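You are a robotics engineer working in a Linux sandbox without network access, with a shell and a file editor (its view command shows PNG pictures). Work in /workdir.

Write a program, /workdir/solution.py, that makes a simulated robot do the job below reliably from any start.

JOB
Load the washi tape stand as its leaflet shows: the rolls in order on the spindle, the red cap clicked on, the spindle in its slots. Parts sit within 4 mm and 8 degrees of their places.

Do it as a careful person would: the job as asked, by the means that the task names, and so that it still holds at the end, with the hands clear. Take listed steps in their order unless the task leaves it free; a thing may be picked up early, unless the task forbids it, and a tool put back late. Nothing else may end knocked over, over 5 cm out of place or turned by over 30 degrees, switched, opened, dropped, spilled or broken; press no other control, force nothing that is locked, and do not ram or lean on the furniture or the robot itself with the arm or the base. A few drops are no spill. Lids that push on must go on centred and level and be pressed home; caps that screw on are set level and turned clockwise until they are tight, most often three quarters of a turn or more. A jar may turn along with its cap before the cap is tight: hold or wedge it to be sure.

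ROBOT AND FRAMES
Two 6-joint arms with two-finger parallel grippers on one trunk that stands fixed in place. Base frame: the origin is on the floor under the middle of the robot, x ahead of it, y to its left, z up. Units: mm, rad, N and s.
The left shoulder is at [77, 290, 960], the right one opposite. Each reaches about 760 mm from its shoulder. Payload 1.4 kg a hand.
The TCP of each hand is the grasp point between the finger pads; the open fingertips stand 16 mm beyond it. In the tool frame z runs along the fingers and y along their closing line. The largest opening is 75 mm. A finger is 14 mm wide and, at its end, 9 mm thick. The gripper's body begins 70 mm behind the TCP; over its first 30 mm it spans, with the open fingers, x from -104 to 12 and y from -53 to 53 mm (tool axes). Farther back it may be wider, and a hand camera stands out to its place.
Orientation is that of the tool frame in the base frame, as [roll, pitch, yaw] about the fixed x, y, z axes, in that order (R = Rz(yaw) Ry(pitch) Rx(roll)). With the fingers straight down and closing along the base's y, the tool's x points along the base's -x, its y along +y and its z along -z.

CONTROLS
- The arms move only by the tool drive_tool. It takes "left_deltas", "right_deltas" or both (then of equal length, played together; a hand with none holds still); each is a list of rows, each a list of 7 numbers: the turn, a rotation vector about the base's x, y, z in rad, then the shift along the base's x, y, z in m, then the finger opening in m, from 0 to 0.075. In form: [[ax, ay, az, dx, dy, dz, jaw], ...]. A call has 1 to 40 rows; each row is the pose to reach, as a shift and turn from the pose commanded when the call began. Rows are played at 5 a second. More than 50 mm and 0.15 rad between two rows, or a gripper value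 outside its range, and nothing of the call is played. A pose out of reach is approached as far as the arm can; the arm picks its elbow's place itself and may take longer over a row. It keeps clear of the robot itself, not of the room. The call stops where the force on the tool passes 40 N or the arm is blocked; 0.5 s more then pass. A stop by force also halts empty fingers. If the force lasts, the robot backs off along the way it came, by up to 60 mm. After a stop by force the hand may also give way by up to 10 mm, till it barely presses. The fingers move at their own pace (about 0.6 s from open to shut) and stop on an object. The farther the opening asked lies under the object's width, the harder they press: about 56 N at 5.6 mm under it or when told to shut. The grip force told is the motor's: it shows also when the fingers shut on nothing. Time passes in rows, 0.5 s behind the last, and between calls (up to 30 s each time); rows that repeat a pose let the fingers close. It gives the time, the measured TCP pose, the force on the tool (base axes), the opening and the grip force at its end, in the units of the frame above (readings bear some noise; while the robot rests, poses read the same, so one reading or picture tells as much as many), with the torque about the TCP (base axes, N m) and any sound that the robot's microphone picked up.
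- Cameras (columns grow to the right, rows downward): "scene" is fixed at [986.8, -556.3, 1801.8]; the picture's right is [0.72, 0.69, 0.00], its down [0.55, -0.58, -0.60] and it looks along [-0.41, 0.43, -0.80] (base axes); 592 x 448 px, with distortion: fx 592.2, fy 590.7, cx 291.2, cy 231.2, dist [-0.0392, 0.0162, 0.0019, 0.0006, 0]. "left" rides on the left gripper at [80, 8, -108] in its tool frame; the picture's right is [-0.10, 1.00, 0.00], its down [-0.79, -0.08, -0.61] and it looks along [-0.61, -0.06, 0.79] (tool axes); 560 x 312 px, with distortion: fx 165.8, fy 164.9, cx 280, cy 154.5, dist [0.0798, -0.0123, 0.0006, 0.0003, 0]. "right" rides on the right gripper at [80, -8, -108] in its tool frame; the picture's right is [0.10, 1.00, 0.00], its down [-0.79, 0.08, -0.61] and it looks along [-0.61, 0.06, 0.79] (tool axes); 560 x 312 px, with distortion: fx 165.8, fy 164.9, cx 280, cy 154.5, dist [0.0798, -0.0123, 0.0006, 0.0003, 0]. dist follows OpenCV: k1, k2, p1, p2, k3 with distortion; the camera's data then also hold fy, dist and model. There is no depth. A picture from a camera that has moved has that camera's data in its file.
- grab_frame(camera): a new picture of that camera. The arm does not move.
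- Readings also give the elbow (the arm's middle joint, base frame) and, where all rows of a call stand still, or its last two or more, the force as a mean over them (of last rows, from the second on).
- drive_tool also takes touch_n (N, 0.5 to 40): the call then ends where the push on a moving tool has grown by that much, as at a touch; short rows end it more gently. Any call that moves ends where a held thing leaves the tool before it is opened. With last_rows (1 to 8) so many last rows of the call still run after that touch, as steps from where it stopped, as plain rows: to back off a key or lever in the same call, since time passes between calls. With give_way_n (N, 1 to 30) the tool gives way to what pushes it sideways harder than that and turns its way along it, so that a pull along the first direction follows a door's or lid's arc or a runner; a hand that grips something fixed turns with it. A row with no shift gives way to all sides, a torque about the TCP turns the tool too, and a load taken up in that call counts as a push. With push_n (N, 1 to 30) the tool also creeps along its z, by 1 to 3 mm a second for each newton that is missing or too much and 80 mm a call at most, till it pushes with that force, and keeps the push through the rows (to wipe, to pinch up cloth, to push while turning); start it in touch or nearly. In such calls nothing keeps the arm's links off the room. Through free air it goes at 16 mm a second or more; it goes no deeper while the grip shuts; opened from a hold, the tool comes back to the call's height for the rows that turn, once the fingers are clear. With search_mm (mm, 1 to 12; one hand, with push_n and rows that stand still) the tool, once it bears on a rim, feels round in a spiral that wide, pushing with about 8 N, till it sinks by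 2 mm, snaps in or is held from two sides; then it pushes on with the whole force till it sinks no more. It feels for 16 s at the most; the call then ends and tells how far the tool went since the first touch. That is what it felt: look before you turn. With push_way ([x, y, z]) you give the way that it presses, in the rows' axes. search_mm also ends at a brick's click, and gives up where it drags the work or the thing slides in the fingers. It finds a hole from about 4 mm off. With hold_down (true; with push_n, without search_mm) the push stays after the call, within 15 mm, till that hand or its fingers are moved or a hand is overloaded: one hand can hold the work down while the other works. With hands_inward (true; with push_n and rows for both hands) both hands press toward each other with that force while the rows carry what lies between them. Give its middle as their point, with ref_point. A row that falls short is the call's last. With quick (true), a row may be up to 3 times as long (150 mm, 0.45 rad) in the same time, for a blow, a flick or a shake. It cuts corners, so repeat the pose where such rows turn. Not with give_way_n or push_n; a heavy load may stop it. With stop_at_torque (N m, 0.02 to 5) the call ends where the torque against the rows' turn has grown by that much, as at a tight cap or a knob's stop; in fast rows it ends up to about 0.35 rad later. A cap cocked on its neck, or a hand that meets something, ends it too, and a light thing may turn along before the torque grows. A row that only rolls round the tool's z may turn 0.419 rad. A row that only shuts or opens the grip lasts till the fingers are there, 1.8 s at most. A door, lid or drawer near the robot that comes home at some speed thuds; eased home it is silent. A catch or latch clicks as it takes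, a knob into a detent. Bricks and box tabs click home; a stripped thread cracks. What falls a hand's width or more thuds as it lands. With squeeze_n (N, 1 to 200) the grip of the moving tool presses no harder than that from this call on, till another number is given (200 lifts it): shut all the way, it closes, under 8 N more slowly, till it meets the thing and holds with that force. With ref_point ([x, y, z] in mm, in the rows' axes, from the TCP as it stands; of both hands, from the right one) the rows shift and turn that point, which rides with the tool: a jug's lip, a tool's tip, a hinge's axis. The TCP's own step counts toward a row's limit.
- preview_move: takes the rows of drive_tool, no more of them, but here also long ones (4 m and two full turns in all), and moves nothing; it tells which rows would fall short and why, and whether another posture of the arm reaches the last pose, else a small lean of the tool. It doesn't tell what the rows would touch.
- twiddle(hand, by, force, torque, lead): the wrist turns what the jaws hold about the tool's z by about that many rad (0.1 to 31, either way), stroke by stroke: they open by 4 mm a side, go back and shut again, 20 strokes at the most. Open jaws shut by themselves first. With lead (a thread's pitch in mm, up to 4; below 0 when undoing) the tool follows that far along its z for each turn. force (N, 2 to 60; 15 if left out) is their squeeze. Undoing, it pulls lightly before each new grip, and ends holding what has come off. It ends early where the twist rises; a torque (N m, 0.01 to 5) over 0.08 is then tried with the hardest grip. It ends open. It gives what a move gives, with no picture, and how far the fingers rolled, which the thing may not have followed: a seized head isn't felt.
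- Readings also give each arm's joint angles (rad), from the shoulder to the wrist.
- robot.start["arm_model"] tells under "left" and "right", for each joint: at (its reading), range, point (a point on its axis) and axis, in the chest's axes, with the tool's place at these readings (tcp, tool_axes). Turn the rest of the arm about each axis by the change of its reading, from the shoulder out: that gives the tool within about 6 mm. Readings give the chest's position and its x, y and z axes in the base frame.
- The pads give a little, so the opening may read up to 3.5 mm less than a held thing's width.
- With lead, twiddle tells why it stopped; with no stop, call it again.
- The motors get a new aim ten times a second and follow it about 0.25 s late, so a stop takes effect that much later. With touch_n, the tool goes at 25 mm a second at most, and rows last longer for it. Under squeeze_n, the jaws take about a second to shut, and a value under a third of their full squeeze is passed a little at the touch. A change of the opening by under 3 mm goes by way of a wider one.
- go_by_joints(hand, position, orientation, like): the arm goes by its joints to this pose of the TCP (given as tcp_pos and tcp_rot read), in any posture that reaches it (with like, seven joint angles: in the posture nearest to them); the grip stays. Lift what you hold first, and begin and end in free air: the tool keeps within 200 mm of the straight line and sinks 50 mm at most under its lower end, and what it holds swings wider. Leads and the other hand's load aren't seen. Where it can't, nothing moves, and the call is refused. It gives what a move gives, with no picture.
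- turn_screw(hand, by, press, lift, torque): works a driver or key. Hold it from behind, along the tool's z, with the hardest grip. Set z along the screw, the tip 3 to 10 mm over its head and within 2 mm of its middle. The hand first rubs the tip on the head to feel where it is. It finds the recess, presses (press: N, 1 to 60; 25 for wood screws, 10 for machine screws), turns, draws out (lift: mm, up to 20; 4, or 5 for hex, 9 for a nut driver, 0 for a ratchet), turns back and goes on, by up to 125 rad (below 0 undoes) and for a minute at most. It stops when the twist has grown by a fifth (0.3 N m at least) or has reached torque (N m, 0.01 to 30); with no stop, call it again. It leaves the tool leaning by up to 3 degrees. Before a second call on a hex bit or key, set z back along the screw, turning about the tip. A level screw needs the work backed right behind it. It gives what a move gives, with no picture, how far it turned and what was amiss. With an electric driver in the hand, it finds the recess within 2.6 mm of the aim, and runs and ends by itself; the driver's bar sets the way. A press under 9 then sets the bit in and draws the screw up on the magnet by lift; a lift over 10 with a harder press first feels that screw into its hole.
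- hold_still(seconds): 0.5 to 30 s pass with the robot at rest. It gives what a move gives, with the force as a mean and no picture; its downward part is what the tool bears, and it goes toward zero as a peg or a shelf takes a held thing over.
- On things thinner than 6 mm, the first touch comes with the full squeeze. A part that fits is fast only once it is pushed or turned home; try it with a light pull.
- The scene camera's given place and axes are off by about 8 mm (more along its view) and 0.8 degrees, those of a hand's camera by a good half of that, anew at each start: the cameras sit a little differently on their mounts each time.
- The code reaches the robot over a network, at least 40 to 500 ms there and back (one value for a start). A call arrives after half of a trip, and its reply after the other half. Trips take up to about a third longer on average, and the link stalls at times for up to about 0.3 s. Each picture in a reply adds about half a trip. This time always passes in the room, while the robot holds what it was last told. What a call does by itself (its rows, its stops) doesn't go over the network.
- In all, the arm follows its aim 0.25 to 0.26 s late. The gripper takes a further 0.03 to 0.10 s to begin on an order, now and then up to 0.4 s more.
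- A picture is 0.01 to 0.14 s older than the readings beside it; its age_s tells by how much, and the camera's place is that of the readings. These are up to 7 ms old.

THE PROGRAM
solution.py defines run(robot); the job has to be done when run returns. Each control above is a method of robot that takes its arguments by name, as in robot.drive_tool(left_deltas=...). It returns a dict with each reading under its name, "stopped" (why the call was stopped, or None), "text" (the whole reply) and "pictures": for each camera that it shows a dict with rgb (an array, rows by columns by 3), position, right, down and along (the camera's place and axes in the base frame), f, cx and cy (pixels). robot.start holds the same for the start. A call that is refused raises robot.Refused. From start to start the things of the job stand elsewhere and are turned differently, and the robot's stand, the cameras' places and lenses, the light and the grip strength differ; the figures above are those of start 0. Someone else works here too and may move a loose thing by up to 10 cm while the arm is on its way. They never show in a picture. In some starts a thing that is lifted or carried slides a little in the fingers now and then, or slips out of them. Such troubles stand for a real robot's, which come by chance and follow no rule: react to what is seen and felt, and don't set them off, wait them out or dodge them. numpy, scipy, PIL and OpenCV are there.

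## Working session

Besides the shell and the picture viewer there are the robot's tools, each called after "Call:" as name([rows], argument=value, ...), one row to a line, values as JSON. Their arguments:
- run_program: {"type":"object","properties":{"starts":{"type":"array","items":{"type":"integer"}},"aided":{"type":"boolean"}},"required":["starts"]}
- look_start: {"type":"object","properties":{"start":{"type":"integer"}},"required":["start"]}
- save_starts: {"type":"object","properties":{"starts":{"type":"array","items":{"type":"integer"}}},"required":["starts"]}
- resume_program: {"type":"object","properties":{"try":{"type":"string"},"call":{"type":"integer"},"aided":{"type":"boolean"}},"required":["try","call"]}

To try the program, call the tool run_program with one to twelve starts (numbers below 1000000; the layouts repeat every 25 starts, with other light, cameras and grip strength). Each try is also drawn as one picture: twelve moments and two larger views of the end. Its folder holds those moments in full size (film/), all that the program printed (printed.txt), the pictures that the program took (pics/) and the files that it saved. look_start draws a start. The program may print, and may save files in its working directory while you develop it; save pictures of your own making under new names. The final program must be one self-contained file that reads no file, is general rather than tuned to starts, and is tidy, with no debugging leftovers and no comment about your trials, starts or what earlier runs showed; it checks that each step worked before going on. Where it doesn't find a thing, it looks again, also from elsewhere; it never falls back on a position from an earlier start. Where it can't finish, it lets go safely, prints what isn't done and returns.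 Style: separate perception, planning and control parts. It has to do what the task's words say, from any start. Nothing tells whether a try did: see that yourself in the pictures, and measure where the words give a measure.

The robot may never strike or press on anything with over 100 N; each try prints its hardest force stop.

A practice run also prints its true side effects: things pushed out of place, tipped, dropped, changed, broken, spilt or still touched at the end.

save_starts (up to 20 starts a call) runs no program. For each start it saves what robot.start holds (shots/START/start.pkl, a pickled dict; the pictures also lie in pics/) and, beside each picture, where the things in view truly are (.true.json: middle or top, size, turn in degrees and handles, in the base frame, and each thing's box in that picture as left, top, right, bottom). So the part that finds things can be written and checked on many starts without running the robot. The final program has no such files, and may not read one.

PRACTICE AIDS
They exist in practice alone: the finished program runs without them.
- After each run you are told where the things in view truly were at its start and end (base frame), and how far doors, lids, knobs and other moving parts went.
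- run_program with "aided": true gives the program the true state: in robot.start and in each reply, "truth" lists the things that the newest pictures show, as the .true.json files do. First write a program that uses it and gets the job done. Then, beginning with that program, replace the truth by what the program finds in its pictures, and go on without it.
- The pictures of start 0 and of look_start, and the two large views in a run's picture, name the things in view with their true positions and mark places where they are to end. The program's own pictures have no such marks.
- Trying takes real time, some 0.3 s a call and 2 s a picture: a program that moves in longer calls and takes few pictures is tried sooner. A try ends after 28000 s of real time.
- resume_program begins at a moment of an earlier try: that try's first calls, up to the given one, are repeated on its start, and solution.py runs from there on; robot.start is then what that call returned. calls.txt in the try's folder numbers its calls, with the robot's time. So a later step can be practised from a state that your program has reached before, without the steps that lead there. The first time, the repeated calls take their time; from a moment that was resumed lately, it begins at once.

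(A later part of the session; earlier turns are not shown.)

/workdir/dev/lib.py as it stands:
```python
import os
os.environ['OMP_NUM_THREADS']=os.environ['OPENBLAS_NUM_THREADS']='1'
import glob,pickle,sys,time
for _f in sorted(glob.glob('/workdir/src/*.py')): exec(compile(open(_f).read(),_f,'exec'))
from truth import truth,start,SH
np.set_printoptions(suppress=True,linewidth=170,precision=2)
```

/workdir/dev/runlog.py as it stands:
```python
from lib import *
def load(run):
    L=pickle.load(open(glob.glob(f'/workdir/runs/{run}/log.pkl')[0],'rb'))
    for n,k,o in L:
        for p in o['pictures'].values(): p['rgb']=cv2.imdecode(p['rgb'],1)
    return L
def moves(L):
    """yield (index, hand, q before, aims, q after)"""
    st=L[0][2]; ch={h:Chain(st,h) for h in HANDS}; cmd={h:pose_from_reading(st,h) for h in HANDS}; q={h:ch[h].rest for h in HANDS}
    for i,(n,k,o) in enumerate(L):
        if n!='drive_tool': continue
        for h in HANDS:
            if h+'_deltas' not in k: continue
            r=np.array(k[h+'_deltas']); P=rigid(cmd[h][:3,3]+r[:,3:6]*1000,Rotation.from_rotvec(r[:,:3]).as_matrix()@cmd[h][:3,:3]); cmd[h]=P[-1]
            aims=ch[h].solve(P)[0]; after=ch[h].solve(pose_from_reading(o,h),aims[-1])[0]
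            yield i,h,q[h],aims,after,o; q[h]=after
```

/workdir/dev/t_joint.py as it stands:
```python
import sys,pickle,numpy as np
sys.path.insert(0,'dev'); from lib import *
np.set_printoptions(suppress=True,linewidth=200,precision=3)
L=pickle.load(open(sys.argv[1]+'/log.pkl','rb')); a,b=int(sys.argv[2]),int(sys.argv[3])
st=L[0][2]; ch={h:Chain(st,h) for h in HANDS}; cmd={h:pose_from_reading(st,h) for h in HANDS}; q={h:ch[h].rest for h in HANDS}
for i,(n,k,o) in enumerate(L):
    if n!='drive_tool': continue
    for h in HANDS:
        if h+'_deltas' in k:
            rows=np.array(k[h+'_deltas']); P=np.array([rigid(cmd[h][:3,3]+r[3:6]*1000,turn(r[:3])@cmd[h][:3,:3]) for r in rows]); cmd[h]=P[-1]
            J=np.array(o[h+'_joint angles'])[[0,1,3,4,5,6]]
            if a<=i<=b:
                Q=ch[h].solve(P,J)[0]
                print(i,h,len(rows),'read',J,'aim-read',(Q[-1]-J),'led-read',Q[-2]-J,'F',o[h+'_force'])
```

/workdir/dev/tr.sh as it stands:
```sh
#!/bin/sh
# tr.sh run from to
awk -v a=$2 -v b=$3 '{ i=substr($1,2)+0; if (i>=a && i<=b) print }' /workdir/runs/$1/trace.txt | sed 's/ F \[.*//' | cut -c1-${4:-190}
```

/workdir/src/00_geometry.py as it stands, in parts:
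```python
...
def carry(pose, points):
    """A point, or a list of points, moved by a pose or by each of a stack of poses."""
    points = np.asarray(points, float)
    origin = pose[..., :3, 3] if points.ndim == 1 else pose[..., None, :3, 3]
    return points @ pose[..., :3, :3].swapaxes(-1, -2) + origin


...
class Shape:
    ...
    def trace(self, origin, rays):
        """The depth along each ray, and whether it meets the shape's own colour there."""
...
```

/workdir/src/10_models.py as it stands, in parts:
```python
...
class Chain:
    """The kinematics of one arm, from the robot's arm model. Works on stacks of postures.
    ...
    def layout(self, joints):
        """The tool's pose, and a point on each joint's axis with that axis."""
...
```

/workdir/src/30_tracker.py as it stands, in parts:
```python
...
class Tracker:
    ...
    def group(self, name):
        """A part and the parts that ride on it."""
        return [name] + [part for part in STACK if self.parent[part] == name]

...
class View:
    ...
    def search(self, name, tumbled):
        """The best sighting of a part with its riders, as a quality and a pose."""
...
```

```bash
cd /workdir; dev/tr.sh 023_start8 136 215 170
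```

```text
[136]   look right st49 ca95 bl67
[137]   jaw 0 50.5
[138]   glide miss [-1.  -0.3 -2.5] [-0.3  0.5  0. ]
[139]   look right st43 ca94 bl81 | spindle-stand [-175.8   -0.8   43.1] tilt 1 grip -41 [-34.   0.  48.] TRUE [-175.   -1.   42.] tilt 1/0
[139] PLAN spindle deliver 0.0 right -41 [350.  39. 751.] [559.  86. 775.] 
[140]   travel right 2 [357.  36. 851.] miss [ 1.6  0.5 -0.7] [ 0.  -0.1  0. ]
[140] FAULT drop spindle [353.  40. 792.]
[141]   jaw 62 62.6
[142]   jaw 0 27.1
[142] SETBACK the right arm did not get there: injected drop
[146]   look scene st89 | spindle-stand [-173.2    0.3   84.9] tilt 1 grip -41 [-34.   0.  48.] TRUE [-173.    1.   23.] tilt 1/0
[146]   look left  st43 sp0!0.1 ca0!0.1 ye0!0.4 te0!0.5 pi0!0.4 bl0!0.4 | spindle-stand [-173.2    0.2   84.9] tilt 1 grip -41 [-34.   0.  48.] TRUE [-173.    1.   23.] t
[146]   retry spindle ['stand']
[146]   look right st36 ca3!1.0 bl0!0.6 | spindle-stand [-173.2    0.7   85.2] tilt 1 grip -41 [-34.   0.  48.] TRUE [-173.    1.   23.] tilt 1/0
[146] SURVEY st(526, 40, 761) lost 
[146] PLAN spindle deliver 0.4 right -41 [353.  40. 793.] [559.  87. 775.] 
[147]   travel right 4 [521.  36. 838.] miss [-4.  -3.3 -3.6] [-0.6  1.1 -0. ]
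[149]   retry spindle ['stand']
[149]   look right st85 ca5!1.0 bl0!0.6 | spindle-stand [-4.  -2.3 66.6] tilt 88 grip -41 [-34.   0.  48.] TRUE [32. 49. 62.] tilt 87/0
[149]   look scene st89 sp0!0.1 ca0!0.9 ye0!0.3 te0!0.4 pi0!0.2 bl0!0.3 | spindle-stand [-4.  -2.4 66.6] tilt 88 grip -41 [-34.   0.  48.] TRUE [32. 49. 62.] tilt 87/0
[149] SETBACK the spindle is not where it should be
[151]   glide miss [ -3.7  -2.  -10. ] [-0.7  0.9 -0. ]
[154]   look scene st89 sp0!0.1 ca0!0.9 ye0!0.3 te0!0.4 pi0!0.2 bl0!0.3 | spindle-stand [-7.8 -4.3 67.4] tilt 87 grip -41 [-34.   0.  48.] TRUE [28. 47. 61.] tilt 86/0
[154]   look left  st47 sp0!0.2 ye0!0.7 te0!0.7 pi0!0.5 bl0!0.1 | spindle-stand [-7.8 -4.3 67.4] tilt 87 grip -41 [-34.   0.  48.] TRUE [28. 47. 61.] tilt 86/0
[154]   retry spindle ['stand']
[154]   look right st90 ca5!1.0 bl0!0.6 | spindle-stand [-8.  -4.9 67. ] tilt 87 grip -41 [-34.   0.  48.] TRUE [28. 47. 61.] tilt 86/0
[154] SURVEY st(526, 41, 761) lost 
[154] PLAN spindle deliver 0.4 right -41 [549.  80. 825.] [559.  87. 775.] 
[155]   travel right 2 [523.  37. 839.] miss [-2.2 -3.  -1.6] [-0.6  0.9 -0.5]
[157]   retry spindle ['stand']
[157]   look right st91 ca4!1.0 bl2!0.6 | spindle-stand [-0.7 -0.8 72.6] tilt 89 grip -41 [-34.   0.  48.] TRUE [36. 50. 69.] tilt 88/0
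[157]   look scene st89 sp0!0.1 ca0!0.9 ye0!0.3 te0!0.4 pi0!0.2 bl0!0.3 | spindle-stand [-0.7 -0.8 72.6] tilt 89 grip -41 [-34.   0.  48.] TRUE [36. 50. 69.] tilt 88/0
[157] SETBACK the spindle is not where it should be
[159]   glide miss [-3.  -1.6 -6.4] [-0.6  0.9 -0. ]
[162]   look scene st89 sp0!0.1 ca0!0.9 ye0!0.3 te0!0.4 pi0!0.2 bl0!0.3 | spindle-stand [-3.5 -2.5 70.7] tilt 88 grip -41 [-34.   0.  48.] TRUE [33. 49. 66.] tilt 87/0
[162]   look left  st48 sp0!0.2 ye0!0.5 te0!0.8 pi0!0.5 bl0!0.2 | spindle-stand [-3.5 -2.5 70.6] tilt 88 grip -41 [-34.   0.  48.] TRUE [33. 49. 66.] tilt 87/0
[162]   retry spindle ['stand']
[162]   look right st89 ca4!1.0 bl2!0.5 | spindle-stand [-3.6 -2.5 70.5] tilt 88 grip -41 [-34.   0.  48.] TRUE [33. 49. 66.] tilt 87/0
[162] SURVEY st(526, 41, 761) lost 
[162] PLAN spindle deliver 0.4 right -41 [555.  82. 830.] [559.  87. 775.] 
[163]   travel right 2 [525.  37. 841.] miss [-0.4 -2.5  0.2] [-0.4  0.4 -0.4]
[165]   retry spindle ['stand']
[165]   look right st89 ca4!1.0 bl2!0.6 | spindle-stand [ 0.7  0.1 74.3] tilt 89 grip -41 [-34.   0.  48.] TRUE [38. 52. 71.] tilt 88/0
[165]   look scene st89 sp0!0.1 ca0!0.9 ye0!0.4 te0!0.4 pi0!0.2 bl0!0.3 | spindle-stand [ 0.7  0.1 74.3] tilt 89 grip -41 [-34.   0.  48.] TRUE [38. 52. 71.] tilt 88/0
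[165] SETBACK the spindle is not where it should be
[169]   look scene st90 sp0!0.1 ca0!0.9 ye0!0.3 te0!0.4 pi0!0.2 bl0!0.3 | spindle-stand [ 0.3  0.5 74.2] tilt 89 grip -41 [-34.   0.  48.] TRUE [37. 52. 71.] tilt 88/0
[169]   look left  st50 sp0!0.2 ye0!0.6 te0!0.8 pi0!0.5 bl0!0.3 | spindle-stand [ 0.3  0.5 74.2] tilt 89 grip -41 [-34.   0.  48.] TRUE [37. 52. 71.] tilt 88/0
[169]   retry spindle ['stand']
[169]   look right st91 ca3!1.0 bl2!0.6 | spindle-stand [ 0.4  0.3 74.2] tilt 89 grip -41 [-34.   0.  48.] TRUE [37. 52. 71.] tilt 88/0
[169] SURVEY st(526, 41, 761) lost 
[169] PLAN spindle deliver 0.4 right -41 [558.  85. 835.] [559.  87. 775.] 
[170]   travel right 2 [524.  38. 841.] miss [-1.2 -1.4  0.1] [-0.3  0.4 -0.2]
[172]   retry spindle ['stand']
[172]   look right st90 ca8!1.0 bl2!0.6 | spindle-stand [ 0.6  0.7 74.3] tilt 90 grip -41 [-34.   0.  48.] TRUE [38. 52. 71.] tilt 88/0
[172]   look scene st89 sp0!0.1 ca0!0.9 ye0!0.3 te0!0.4 pi0!0.2 bl34!0.6 | spindle-stand [ 0.5  0.7 74.3] tilt 90 grip -41 [-34.   0.  48.] TRUE [38. 52. 71.] tilt 88/0
[172] SETBACK the spindle is not where it should be
[176]   look scene st90 sp0!0.1 ca0!0.9 ye0!0.3 te0!0.4 pi0!0.2 bl35!0.6 | spindle-stand [ 0.5  1.  74.5] tilt 90 grip -41 [-34.   0.  48.] TRUE [38. 52. 71.] tilt 88/0
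[176]   look left  st48 sp0!0.2 ye0!0.6 te0!0.8 pi0!0.5 bl0!0.3 | spindle-stand [ 0.5  1.1 74.5] tilt 90 grip -41 [-34.   0.  48.] TRUE [38. 52. 71.] tilt 88/0
[176]   retry spindle ['stand']
[176]   look right st89 ca7!1.0 bl0!0.6 | spindle-stand [ 0.6  0.9 74.5] tilt 90 grip -41 [-34.   0.  48.] TRUE [38. 52. 71.] tilt 88/0
[176] SURVEY st(526, 41, 760) lost 
[176] PLAN spindle deliver 0.4 right -41 [559.  85. 835.] [559.  87. 775.] 
[177]   travel right 2 [525.  38. 841.] miss [-0.5 -1.4  0.5] [-0.3  0.2 -0.3]
[179]   retry spindle ['stand']
[179]   look right st89 ca7!1.0 bl0!0.5 | spindle-stand [ 0.8  1.  74.5] tilt 90 grip -41 [-34.   0.  48.] TRUE [38. 52. 71.] tilt 88/0
[179]   look scene st90 sp0!0.1 ca0!0.9 ye0!0.4 te0!0.4 pi0!0.2 bl42!0.6 | spindle-stand [ 0.8  1.  74.5] tilt 90 grip -41 [-34.   0.  48.] TRUE [38. 52. 71.] tilt 88/0
[179] SETBACK the spindle is not where it should be
[183]   look scene st90 sp0!0.1 ca0!0.9 ye0!0.4 te0!0.4 pi0!0.2 bl42!0.6 | spindle-stand [ 0.7  1.  74.6] tilt 90 grip -41 [-34.   0.  48.] TRUE [38. 52. 71.] tilt 88/0
[183]   look left  st50 sp0!0.2 ye0!0.6 te0!0.8 pi0!0.5 bl0!0.3 | spindle-stand [ 0.7  1.  74.5] tilt 90 grip -41 [-34.   0.  48.] TRUE [38. 52. 71.] tilt 88/0
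[183]   retry spindle ['stand']
[183]   look right st90 ca8!1.0 bl0!0.5 | spindle-stand [ 0.6  1.1 74.5] tilt 90 grip -41 [-34.   0.  48.] TRUE [38. 52. 71.] tilt 88/0
[183] SURVEY st(526, 41, 760) lost 
[183] PLAN spindle deliver 0.4 right -41 [559.  85. 835.] [560.  87. 775.] 
[184]   travel right 2 [525.  39. 842.] miss [-0.2 -0.6  1. ] [-0.2  0.1 -0.2]
[186]   retry spindle ['stand']
[186]   look right st90 ca8!1.0 bl0!0.5 | spindle-stand [ 1.3  1.7 75. ] tilt 90 grip -41 [-34.   0.  48.] TRUE [38. 53. 71.] tilt 88/0
[186]   look scene st90 ca18!0.5 ye19!0.7 te60 pi70 bl39 | spindle-stand [ 35.7  -1.4 103.8] tilt 75 grip -26 [-55. -17.  49.] TRUE [38. 53. 71.] tilt 88/0
[189]   settle miss [10.2 -2.4 11.9] [ 0.9 -2.4 -1.7]
[190]   retry spindle []
[190]   retry right []
[190]   look right st7!1.0 ca0!0.4 ye0!0.2 te0!0.2 pi0!0.1 bl0!0.3 | spindle-stand [11.3 -0.  69.1] tilt 92 grip -26 [-55. -17.  49.] TRUE [31. 49. 47.] tilt 107/8
[190]   find stand  False [527.  41. 730.]
[191]   look scene st30!0.9 ca7!0.8 ye72 te37 pi44 bl63 | spindle-stand [29.6 23.9 70.4] tilt 96 grip -29 [-59.  -8.  73.] TRUE [31. 49. 48.] tilt 107/8
[191]   find stand  True [528.  53. 730.]
[191] SETBACK the stand moved
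[193]   glide miss [ -3.4  -1.9 -10.5] [-1.1  1.4  0.1]
[196]   look scene st90 ca12!0.8 ye64 te58 pi0!0.7 bl67 | spindle-stand [27.1 17.  75. ] tilt 95 grip -30 [-60.  -8.  74.] TRUE [30. 48. 58.] tilt 105/0
[196]   retry left []
[196]   look left  st35!0.8 sp0!0.2 ye4!1.0 te0!1.0 pi0!0.8 bl0!0.7 | spindle-stand [27.1 17.  75. ] tilt 95 grip -30 [-60.  -8.  74.] TRUE [30. 48. 58.] tilt 105/0
[196]   retry spindle ['stand']
[196]   look right st40 ca4!0.9 te0!0.1 bl1!0.6 | spindle-stand [26.1 24.7 69.1] tilt 95 grip -30 [-62.  -6.  81.] TRUE [30. 48. 58.] tilt 105/0
[196] SURVEY st(526, 47, 760) lost 
[196] PLAN spindle set down 2.8 right -30 [588. 112. 834.] [ 456. -109.  730.] 
[197]   travel right 4 [ 422. -129.  857.] miss [-13.2  -2.9  -6.6] [-1.1  3.6 -0.8]
[198]   retry spindle ['blue', 'cap']
[198]   look right ca63 bl57 | spindle-stand [ -97.1 -170.5   31.7] tilt 11 grip -39 [-70.  -3.  95.] TRUE [ -97. -166.   24.] tilt 13/0
[198] SETBACK the right arm did not get there: it is out of reach
[200]   glide miss [-3.8 -0.8 -0.9] [-0.7  0.9  0.2]
[203]   look scene st89 ca92 ye60 te69 pi64 bl71 | spindle-stand [-100.5 -171.1   77.8] tilt 12 grip -43 [-76.   2.  94.]
[203]   look left  st38 ye38 te45 | spindle-stand [-100.6 -170.6   77.3] tilt 12 grip -42 [-76.   2.  95.]
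[203]   look right ca90 te0!0.1 bl62 | spindle-stand [-100.5 -170.9   77.3] tilt 12 grip -43 [-76.   2.  95.]
[203] SURVEY st(526, 46, 760) lost 
[203] PLAN spindle set down 3.1 right -43 [ 428. -113.  786.] [ 456. -109.  730.] 
[204]   travel right 4 [ 451. -116.  879.] miss [-7.9  0.8 -7.6] [-0.6  2.6  0.6]
[205]   look right st84 ca89 te0!0.1 bl58 | spindle-stand [ -79.3 -152.5   53.5] tilt 2 grip -42 [-76.   3.  95.]
[206]   glide miss [-9.3  2.5  0.6] [ 0.4  3.5 -0.2]
[207]   jaw 40 40.0
[208]   glide miss [-3.3  1.  -2.1] [-0.1  1.1  0.2]
[209]   look right st85 ca90 te0!0.1 bl39
[209] PLAN spindle pick 0.5 right -40 [ 436. -107.  730.] [ 436. -107.  730.] 
[211]   travel right 4 [471.  69. 896.] miss [ 39.2 169.   10.2] [-59.7 -11.1  43.1]
[212]   look right st1!0.3 te0!0.1 pi0!0.1 bl0!0.3
[213]   look scene st89 ca88 ye79 te80 pi58 bl78
[213] SETBACK the right arm did not get there: it is out of reach
```

```bash
cd /workdir; OMP_NUM_THREADS=1 python3 - <<'E'
import sys; sys.path.insert(0,'dev')
from runlog import *
L=load('023_start10'); st=L[0][2]; ch=Chain(st,'left')
print(ch.low,ch.high)
for i,h,q0,aims,q1,o in moves(L):
    if i==13:
        for q in aims[::3]:
            T,p,_=ch.layout(q); print(q,'tcp',T[:3,3].round(),'elb',p[2].round(),'wr',p[3].round(),p[4].round(),'cam',carry(T,(80,8,-108)).round())
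        print(q0,q1)
print([t for t in st['truth'] if 'leaf' in t['name']])
E
```

```text
[-2.58 -1.54  0.46 -1.54  0.03 -2.06] [3.02 2.06 3.05 1.54 3.11 2.06]
[ 0.42  1.28  0.58  0.66  1.61 -0.  ] tcp [638.  49. 806.] elb [ 309.  189. 1037.] wr [ 539.   86. 1026.] [608.  55. 990.] cam [522. 105. 847.]
[ 0.42  1.14  0.56  0.89  1.61 -0.01] tcp [610.  62. 868.] elb [ 298.  194. 1069.] wr [ 527.   91. 1096.] [ 593.   62. 1053.] cam [498. 116. 919.]
[ 0.42  1.01  0.55  1.11  1.61 -0.01] tcp [573.  79. 929.] elb [ 283.  200. 1100.] wr [ 506.  101. 1163.] [ 569.   72. 1115.] cam [464. 132. 989.]
[0.36 0.95 0.66 1.19 1.52 0.13] tcp [545. 103. 926.] elb [ 280.  218. 1114.] wr [ 511.  131. 1166.] [ 570.  109. 1110.] cam [441. 146. 999.]
[0.27 0.89 0.76 1.23 1.38 0.29] tcp [526. 128. 929.] elb [ 278.  241. 1126.] wr [ 518.  175. 1167.] [ 573.  160. 1106.] cam [ 427.  161. 1014.]
[0.18 0.84 0.84 1.27 1.26 0.43] tcp [509. 147. 938.] elb [ 273.  260. 1136.] wr [ 519.  215. 1168.] [ 571.  205. 1103.] cam [ 417.  172. 1033.]
[0.1  0.78 0.94 1.31 1.13 0.58] tcp [492. 165. 951.] elb [ 266.  280. 1147.] wr [ 516.  256. 1168.] [ 563.  252. 1099.] cam [ 412.  185. 1057.]
[0.01 0.73 1.04 1.36 1.   0.74] tcp [479. 182. 969.] elb [ 256.  299. 1157.] wr [ 508.  297. 1168.] [ 549.  296. 1095.] cam [ 412.  201. 1085.]
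[-0.08  0.68  1.13  1.4   0.88  0.88] tcp [468. 198. 989.] elb [ 245.  314. 1166.] wr [ 497.  333. 1167.] [ 532.  336. 1091.] cam [ 416.  220. 1111.]
[-0.15  0.63  1.2   1.43  0.77  1.  ] tcp [ 462.  212. 1006.] elb [ 235.  326. 1173.] wr [ 484.  362. 1166.] [ 514.  367. 1087.] cam [ 423.  241. 1132.]
[-0.23  0.58  1.3   1.47  0.65  1.15] tcp [ 456.  231. 1028.] elb [ 221.  338. 1181.] wr [ 466.  395. 1164.] [ 489.  400. 1083.] cam [ 432.  271. 1154.]
[-0.23  0.71  1.38  1.29  0.68  1.12] tcp [467. 237. 951.] elb [ 248.  344. 1160.] wr [ 484.  399. 1090.] [ 504.  404. 1009.] cam [ 445.  274. 1079.]
[-0.23  0.84  1.5   1.09  0.68  1.11] tcp [460. 235. 873.] elb [ 272.  349. 1136.] wr [ 484.  399. 1009.] [500. 403. 926.] cam [ 444.  274. 1001.]
[-0.23  0.95  1.59  0.93  0.68  1.11] tcp [441. 231. 811.] elb [ 289.  354. 1113.] wr [471. 396. 944.] [484. 399. 861.] cam [431. 271. 939.]
[0.43 1.33 0.6  0.6  1.63 0.01] [-0.22  0.92  1.59  0.95  0.69  1.11]
[{'name': 'tape stand leaflet', 'centre': [702.0, 321.0, 863.0], 'size': [420.0, 193.0, 265.0], 'yaw': -38.0, 'tilt': 0, 'foot_top_z': [730.0, 995.0]}]
```

View /workdir/runs/023_start10/film/01_52s.png

```text
The path /workdir/runs/023_start10/film/01_52s.png does not exist. Please provide a valid path.
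```

```bash
cd /workdir; dev/tr.sh 023_start8 209 240 260; dev/tr.sh 023_start8 275 300 260; OMP_NUM_THREADS=1 python3 dev/t_joint.py runs/023_start8 208 232
```

```text
[209]   look right st85 ca90 te0!0.1 bl39
[209] PLAN spindle pick 0.5 right -40 [ 436. -107.  730.] [ 436. -107.  730.] 
[211]   travel right 4 [471.  69. 896.] miss [ 39.2 169.   10.2] [-59.7 -11.1  43.1]
[212]   look right st1!0.3 te0!0.1 pi0!0.1 bl0!0.3
[213]   look scene st89 ca88 ye79 te80 pi58 bl78
[213] SETBACK the right arm did not get there: it is out of reach
[217]   look scene st89 ca86 ye73 te79 pi62 bl77
[217]   retry left []
[217]   look left  st31!0.5
[217]   look right st1!0.3 te0!0.1 pi0!0.1 bl0!0.3
[217] SURVEY st(526, 45, 760) sp(435, -105, 783) lost 
[217] PLAN spindle pick 0.5 right -40 [ 436. -105.  730.] [ 436. -105.  730.] 
[218]    ODD drive_tool None {'right hand out of reach, approached as far as the arm can': 'row 4 (row 4: joint 4 at its end (1 is at the shoulder); short by 23.0 mm and 0.14 rad)'}
[218] SETBACK the right arm did not get there: right hand out of reach, approached as far as the arm can
[222]   look scene st89 ca87 ye70 te78 pi63 bl77
[222]   look left  st35
[222]   look right st0!0.3 ca0!0.1 pi0!0.1 bl0!0.3
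[222] SURVEY st(526, 45, 760) sp(435, -105, 783) lost 
[222] PLAN spindle pick 0.5 right -40 [ 436. -105.  730.] [ 436. -105.  730.] 
[223]    ODD drive_tool None {'right hand out of reach, approached as far as the arm can': 'row 1 (row 1: joint 4 at its end (1 is at the shoulder); short by 12.0 mm and 0.07 rad)'}
[223] SETBACK the right arm did not get there: right hand out of reach, approached as far as the arm can
[227]   look scene st89 ca87 ye70 te84 pi64 bl76
[227]   retry left []
[227]   look left  st35!0.6
[227]   look right st0!0.3 ca0!0.1 pi0!0.1 bl0!0.3
[227] SURVEY st(526, 45, 760) sp(435, -105, 783) lost 
[227] PLAN spindle pick 0.5 right -40 [ 436. -105.  730.] [ 436. -105.  730.] 
[228]    ODD drive_tool None {'right hand out of reach, approached as far as the arm can': 'row 1 (row 1: joint 4 at its end (1 is at the shoulder); short by 12.0 mm and 0.07 rad)'}
[228] SETBACK the right arm did not get there: right hand out of reach, approached as far as the arm can
[232]   look scene st90 ca89 ye69 te79 pi64 bl77
[232]   look left  st35
[232]   look right st0!0.3 ca0!0.2 pi0!0.1 bl0!0.3
[232] SURVEY st(526, 45, 760) sp(435, -105, 783) lost 
[232] PLAN spindle pick 0.5 right -40 [ 436. -105.  730.] [ 436. -105.  730.] 
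[233]    ODD drive_tool None {'right hand out of reach, approached as far as the arm can': 'row 1 (row 1: joint 4 at its end (1 is at the shoulder); short by 11.0 mm and 0.07 rad)'}
[233] SETBACK the right arm did not get there: right hand out of reach, approached as far as the arm can
[237]   look scene st90 ca89 ye70 te82 pi63 bl76
[237]   retry left []
[237]   look left  st34!0.7
[237]   look right st0!0.3 ca0!0.3 pi0!0.1 bl0!0.3
[237] SURVEY st(526, 45, 760) sp(435, -105, 783) lost 
[237] PLAN spindle pick 0.5 right -40 [ 436. -105.  730.] [ 436. -105.  730.] 
[238]    ODD drive_tool None {'right hand out of reach, approached as far as the arm can': 'row 1 (row 1: joint 4 at its end (1 is at the shoulder); short by 12.0 mm and 0.07 rad)'}
[238] SETBACK the right arm did not get there: right hand out of reach, approached as far as the arm can
[277]   look scene st89 ca88 ye69 te81 pi61 bl76
[277]   retry left []
[277]   look left  st33!0.6
[277]   look right st56 ca71 te75 pi0!0.2 bl77
[277] SURVEY st(526, 44, 761) sp(435, -106, 783) lost 
[277] PLAN spindle pick 0.5 right -40 [ 436. -106.  730.] [ 436. -106.  730.] 
[278]    ODD drive_tool None {'right hand out of reach, approached as far as the arm can': 'row 1 (row 1: joint 5, 6 at its end (1 is at the shoulder); short by 14.0 mm and 0.087 rad)'}
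[278] SETBACK the right arm did not get there: right hand out of reach, approached as far as the arm can
[282]   look scene st90 ca89 ye70 te77 pi61 bl76
[282]   retry left []
[282]   look left  st30!0.6
[282]   look right st60 ca80 te71 pi0!0.2 bl75
[282] SURVEY st(526, 44, 761) sp(435, -106, 783) lost 
[282] PLAN spindle pick 0.5 right -40 [ 436. -107.  730.] [ 436. -107.  730.] 
[283]    ODD drive_tool None {'right hand out of reach, approached as far as the arm can': 'row 1 (row 1: joint 5, 6 at its end (1 is at the shoulder); short by 13.0 mm and 0.087 rad)'}
[283] SETBACK the right arm did not get there: right hand out of reach, approached as far as the arm can
[285]    ODD drive_tool None {'right hand out of reach, approached as far as the arm can': 'row 1 (row 1: joint 5, 6 at its end (1 is at the shoulder); short by 10.0 mm and 0.105 rad)'}
[285] SETBACK the right arm did not get there: right hand out of reach, approached as far as the arm can
208 right 5 read [0.127 0.981 1.148 1.412 0.841 1.199] aim-read [ 0.005  0.005 -0.001  0.006 -0.016  0.005] led-read [ 0.005 -0.027 -0.016  0.012 -0.016  0.005] F [-2.0, -0.7, 0.1]
210 right 40 read [ 0.833  0.826  1.208  1.44   2.155 -1.148] aim-read [ 0.005 -0.026  0.008 -0.012  0.03  -0.029] led-read [-0.01  -0.023  0.005 -0.01  -0.002  0.025] F [3.0, 3.3, -1.0]
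211 right 6 read [ 0.84   0.885  1.276  1.333  2.189 -1.196] aim-read [-0.003 -0.014 -0.002 -0.01   0.019 -0.013] led-read [ 0.012  0.019  0.012 -0.016  0.019  0.002] F [-0.1, 0.7, -0.5]
218 right 40 read [ 0.96   1.096  1.     1.513  2.466 -1.257] aim-read [-0.022 -0.156  0.283 -1.538  0.158  1.727] led-read [-0.018 -0.149  0.289 -1.588  0.173  1.782] F [-1.9, -5.3, -0.2]
223 right 40 read [ 0.972  1.11   0.986  1.518  2.51  -1.278] aim-read [ 0.001  0.496 -0.526 -0.351  0.149 -0.781] led-read [ 0.001  0.494 -0.526 -0.379  0.115 -0.781] F [-1.5, -5.8, 0.2]
228 right 40 read [ 0.984  1.124  0.977  1.52   2.56  -1.311] aim-read [-0.057  0.515 -0.517 -1.271 -0.369  0.955] led-read [-0.056  0.523 -0.517 -1.308 -0.368  1.019] F [-1.8, -5.6, 0.8]
```

```bash
cd /workdir; dev/tr.sh 023_start0 139 245 170 | grep -v "look right\|SURVEY"
```

```text
[139]   travel left 3 [452.  35. 920.] miss [ 0.4  3.3 -0. ] [ 0.4  0.  -0. ]
[139] FAULT drop cap [453.  34. 895.]
[140]    ODD drive_tool None {'heard': 'thud'}
[140]   jaw 39 39.1
[141]   jaw 0 0.0
[141] SETBACK the left arm did not get there: injected drop
[145]   look scene st93 sp49 ye43 te73 pi52 bl91
[145]   look left  st83 sp52 ye24!0.2 te66 pi27!0.2 bl89
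[145]   find cap tumbled True [460. -23. 730.]
[145] PLAN cap pick 0.8 left 12 [460. -23. 730.] [460. -23. 730.] 
[146]   travel left 4 [460. -21. 794.] miss [-0.4  1.5 -0.3] [ 0.3  0.2 -0.2]
[147]   look left  st66 sp79 ca49 te0!0.2 bl83
[150]   settle miss [ 2.8 -1.4  5.5] [-0.5 -0.6  0.1]
[151]   look left  st72 sp82 ca80 te0!0.1 bl89
[152]   glide miss [ 0.6 -0.4  1.5] [-0.3 -0.2 -0.3]
[153]   look left  st44!0.1 sp38 ca60!0.1 te73 bl77
[154]   look scene st93 sp62 ye37 te77 pi47 bl92
[154] SETBACK the cap is not where it should be
[156]   glide miss [-20.6  16.7 -29.5] [ 4.2  4.9 -0.2]
[159]   look scene st93 sp62 ca98 ye47 te74 pi54 bl84
[159]   look left  st82 sp33!0.6 ca87 te79 bl87
[159] PLAN cap pick 0.7 left 12 [461. -22. 730.] [461. -22. 730.] 
[160]   travel left 3 [461. -21. 795.] miss [-0.7  1.4  0.6] [ 0.1  0.2 -0.2]
[161]   look left  st71 sp82 ca84 te0!0.1 bl84
[162]   settle miss [-0.8  0.9  0.3] [ 0.   0.1 -0. ]
[163]   look left  st73 sp77 ca83 te76 bl81
[164]   glide miss [-0.7  1.1 -0.2] [0.1 0.3 0. ]
[165]   look left  st38!0.1 sp39 ca67!0.1 te70 pi45!0.1 bl72
[166]   look scene st91 sp63 ye39 te78 pi46 bl92
[166] SETBACK the cap is not where it should be
[168]   glide miss [-18.4  16.2 -28.3] [ 3.6  4.3 -0. ]
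[171]   look scene st93 sp62 ca98 ye47 te73 pi53 bl89
[171]   look left  st83 sp17!0.6 ca93 te74 bl85
[171] PLAN cap pick 0.7 left 12 [461. -22. 730.] [461. -22. 730.] 
[172]   travel left 3 [462. -22. 794.] miss [ 0.5  0.2 -0.3] [ 0.   0.  -0.3]
[173]   look left  st67 sp76 ca64 te0!0.1 bl85
[175]   settle miss [ 0.7 -0.2 -0.1] [-0.2 -0.1  0. ]
[176]   look left  st66 sp75 ca39 te85 bl82
[177]   glide miss [0.8 0.2 1.9] [ 0.1 -0.  -0.1]
[178]   look left  st39!0.1 sp41 ca68!0.1 te76 bl72
[179]   look scene st92 sp58 ye38 te77 pi43 bl92
[179] SETBACK the cap is not where it should be
[181]   glide miss [-21.   18.4 -32.2] [ 4.2  5.1 -0.1]
[184]   look scene st94 sp63 ca98 ye47 te72 pi52 bl85
[184]   look left  st82 sp29!0.6 ca92 te80 bl84
[184] PLAN cap pick 0.6 left 12 [461. -22. 730.] [461. -22. 730.] 
[185]   travel left 3 [461. -22. 794.] miss [ 0.   0.5 -0.6] [ 0.   0.1 -0. ]
[186]   look left  st79 sp76 ca87 te0!0.1 bl88
[187]   settle miss [-0.2  0.3 -1.2] [-0.1  0.1 -0.2]
[188]   look left  st68 sp64 ca73 te0!0.2 bl81
[189]   glide miss [-0.6 -0.3  0.7] [-0.   0.1 -0.2]
[190]   look left  st36!0.1 sp48 ca64!0.1 te81 bl77
[191]   look scene st91 sp64 ye39 te78 pi44 bl92
[191] SETBACK the cap is not where it should be
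[193]   glide miss [-18.8  17.  -30.7] [ 3.8  4.6 -0.1]
[196]   look scene st93 sp63 ca98 ye46 te74 pi54 bl83
[196]   look left  st82 sp34!0.6 ca95 te77 bl80
[196] PLAN cap pick 0.7 left 12 [461. -22. 730.] [461. -22. 730.] 
[197]   travel left 3 [463. -23. 801.] miss [ 1.7 -0.3  6.9] [-0.3 -0.4 -0.2]
[198]   look left  st78 sp65 ca83 te0!0.1 bl86
[199]   settle miss [0.1 0.  0.8] [-0.  -0.2  0.1]
[200]   look left  st65 sp76 ca62 te0!0.2 bl82
[201]   glide miss [ 0.3  1.3 -0.7] [-0.   0.1  0.1]
[202]   look left  st40!0.1 sp37 ca59!0.1 te85 pi41!0.1 bl78
[203]   look scene st91 sp63 ye38 te79 pi0!0.2 bl92
[203] SETBACK the cap is not where it should be
[205]   glide miss [-19.4  17.7 -25.9] [ 3.8  4.5 -0.2]
[208]   look scene st93 sp63 ca98 ye48 te72 pi51 bl87
[208]   look left  st83 sp19!0.6 ca95 te80 bl82
[208] PLAN cap pick 0.6 left 12 [461. -22. 730.] [461. -22. 730.] 
[209]   travel left 2 [460. -22. 792.] miss [-1.1  0.7 -2.8] [0.4 0.5 0.1]
[210]   look left  st46 sp54 ca69 te64 bl77
[211]   settle miss [ 0.5  0.2 -0.7] [ 0.2 -0.   0. ]
[212]   look left  st68 sp72 ca76 te0!0.2 bl81
[213]   glide miss [-0.5 -0.4 -1.4] [0.2 0.1 0.1]
[214]   look left  st42!0.1 sp49 ca67!0.1 te73 bl74
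[215]   look scene st91 sp58 ye40 te79 pi0!0.2 bl93
[215] SETBACK the cap is not where it should be
[217]   glide miss [-20.2  17.6 -30.3] [ 4.   4.7 -0.1]
[220]   look scene st92 sp65 ca98 ye47 te75 pi53 bl85
[220]   look left  st81 sp29!0.6 ca91 te88 bl84
[220] PLAN cap pick 0.6 left 12 [461. -23. 730.] [461. -23. 730.] 
[221]   travel left 3 [462. -22. 795.] miss [0.5 0.3 0.4] [ 0.1  0.  -0. ]
[222]   look left  st74 sp82 ca93 te0!0.1 bl90
[225]   settle miss [ 1.4 -0.1  1.7] [-0.2 -0.3  0. ]
[226]   look left  st66 sp73 ca47 te0!0.2 bl78
[227]   glide miss [0.5 0.7 1.5] [-0.2 -0.3  0.2]
[228]   look left  st38!0.1 sp49 ca36 te83 pi31!0.1 bl73
[229]   jaw 0 26.8
[230]   glide miss [-1.9  2.  -4.9] [ 0.4  0.5 -0.1]
[231]   look left  st65 sp61 ca90 te85 bl80 | cap-spindle [-17.1 -70.3 -25.1] tilt 3 grip 13 [ 2. -1. 27.] TRUE [-16. -69. -24.] tilt 1/0
[231] PLAN cap deliver 0.1 left 13 [458. -22. 749.] [475.  48. 824.] 
[232]   travel left 4 [472.  49. 881.] miss [-0.3 -0.7 -4.3] [0.4 0.6 0.1]
[234]   look left  st79 sp42 ca89 ye36 te67 pi40 bl82 | cap-spindle [-2.1 -1.6 81.2] tilt 3 grip 15 [ 3.  0. 27.] TRUE [-3. -2. 82.] tilt 3/0
[234]   look scene st93 sp42 ca75 ye45 te75 pi52 bl88 | cap-spindle [-2.6 -1.4 81.8] tilt 3 grip 15 [ 4.  0. 26.] TRUE [-3. -2. 82.] tilt 3/0
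[237]   settle miss [-0.4  0.4 -0.7] [-0.1  0.1  0.1]
[238]   look left  st74 sp5!0.2 ca86 ye39 te69 pi49 bl83 | cap-spindle [-0.1  1.  66.8] tilt 1 grip 15 [ 4.  0. 26.] TRUE [ 0.  1. 67.] tilt 5/0
[241]   settle miss [ 0.5 -0.2  0.8] [-0.1  0.  -0.1]
[242]   look left  st74 sp39 ca89 ye38 te72 pi56 bl84 | cap-spindle [ 0.5  0.3 67.5] tilt 0 grip 15 [ 4.  0. 26.] TRUE [ 1.  0. 68.] tilt 5/0
[243]   glide miss [0.  1.  0.4] [ 0.  -0.1  0.1]
[244]   look left  st75 ca88 ye62 te82 pi68 bl74 | cap-spindle [-0.7  1.  56.7] tilt 1 grip 15 [ 4.  0. 26.] TRUE [ 0.  1. 56.] tilt 5/0
[245]    ODD drive_tool None {'heard': 'snap'}
[245]   press 8 miss [-2.4  1.8 -0.5] [ 0.4  0.5 -0.1]
```

```bash
cd /workdir; OMP_NUM_THREADS=1 python3 - <<'E'
import glob,re,numpy as np
for f in sorted(glob.glob('runs/*/trace.txt')):
    T=open(f).read().split('\n'); first=None
    for i,l in enumerate(T):
        if 'SURVEY' in l and first is None: first=dict((k,eval(v)) for k,v in re.findall(r'(\w\w)(\([^)]*\))',l))
        m=re.search(r'SETBACK the (\w+) moved',l)
        if m:
            n=m.group(1); x=[t for t in T[max(0,i-4):i] if 'find '+n in t]
            if x:
                p=np.array([float(v) for v in re.search(r'\[([^\[]*)\]$',x[-1].strip()).group(1).split()]); a=np.array(first[n[:2]])
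                pl=[t for t in T[:i] if 'PLAN' in t][-1]
                print(f.split('/')[1],l.split()[0],n,a[:2],'->',p[:2],round(np.linalg.norm(p[:2]-a[:2])),' '.join(pl.split()[2:4]))
E
ls runs | wc -l; grep -l "held thing left" runs/*/trace.txt; cat dev/t_shift.py dev/t_plan.py
```

```text
018_start9 [58] teal [ 580 -227] -> [ 626. -221.] 46 teal pick
019_start10 [98] blue [383 167] -> [384. 247.] 80 blue pick
019_start14 [107] cap [387 171] -> [426. 223.] 65 cap pick
021_start62 [105] cap [ 438 -138] -> [ 496. -154.] 60 cap pick
021_start66 [51] pink [500 112] -> [483.  39.] 75 pink pick
021_start67 [3] yellow [362  15] -> [363.  80.] 65 yellow pick
021_start72 [55] pink [419 242] -> [406. 299.] 58 pink pick
022_start45 [3] yellow [ 519 -239] -> [ 449. -179.] 92 yellow pick
022_start49 [3] yellow [392 -29] -> [397.  37.] 66 yellow pick
022_start59 [60] pink [552 119] -> [487. 150.] 72 pink pick
022_start70 [127] cap [553  96] -> [494. 145.] 77 cap pick
023_start7 [3] yellow [ 375 -152] -> [ 380. -207.] 55 yellow pick
023_start8 [75] blue [441 127] -> [439. 182.] 55 blue pick
023_start8 [191] stand [521  42] -> [528.  53.] 13 spindle deliver
63
runs/019_start10/trace.txt
runs/021_start45/trace.txt
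runs/023_start10/trace.txt
from t_plan import *
s,name=int(sys.argv[1]),sys.argv[2]
for d in [(0,0),(-10,0),(5,5),(5,-8),(-5,-10),(-5,10)]:
    tr,g=senses(s)
    for n in tr.parts(): tr.local[n]=shifted(tr.local[n],(*d,0))
    P=Planner(tr,g); t0=time.time(); h=seat_height(name)
    print(d,bring(P,name,[shifted(tr.pose('spindle'),(h+2)*UP)],PEG_TOP+15-h)[0],'%.0fs'%(time.time()-t0),flush=True)
from lib import *
import os
class R: pass
def senses(s):
    f=f'/tmp/senses{s}.pkl'
    if not os.path.exists(f):
        r=R(); r.start=st=start(s); S=Senses(r,{h:Chain(st,h) for h in HANDS}); pickle.dump((S.tracker,S.ground),open(f,'wb'))
    return pickle.load(open(f,'rb'))
def bring(P,n,goals,rise):
    tr=P.tracker; o=''
    for i in range(7):
        m=P.next_move(n,goals,rise)
        if not np.isfinite(m.cost): return o+' FAIL',False
        if i==0: o+=f"{m.cost:.1f}"
        if m.action=='pick': tr.put(n,m.hand,inverse(m.grip.tool),spread(1,1)); o+=f"{m.hand[0]}{m.grip.tilt:.0f}"
        elif m.action in('drag','set down'): tr.put(n,None,settled(n,shifted(m.part,0 if m.pull is None else m.pull),np.eye(4)),spread(1,1)); o+='/'+m.action.upper()+'/'
        else: return o,True
    return o+' LOOP',False
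def whole(P):
    tr=P.tracker; o=''
    for n in STACK:
        h=seat_height(n); goals=[shifted(tr.pose('spindle'),(h+d)*UP) for d in ((2,) if h>30 else (2,10,18))]
        o+=f" {n[:2]} "+bring(P,n,goals,PEG_TOP+15-h)[0]
        tr.put(n,'spindle',rigid(h*UP),spread(1,1))
    return o+' | '+bring(P,'spindle',tr.pose('stand')@np.array(SLOT_POSES),53)[0]
if __name__=='__main__':
  for s in map(int,sys.argv[1:]):
    tr,g=senses(s); t0=time.time()
    print(s,whole(Planner(tr,g)),'%.0fs'%(time.time()-t0),flush=True)
```

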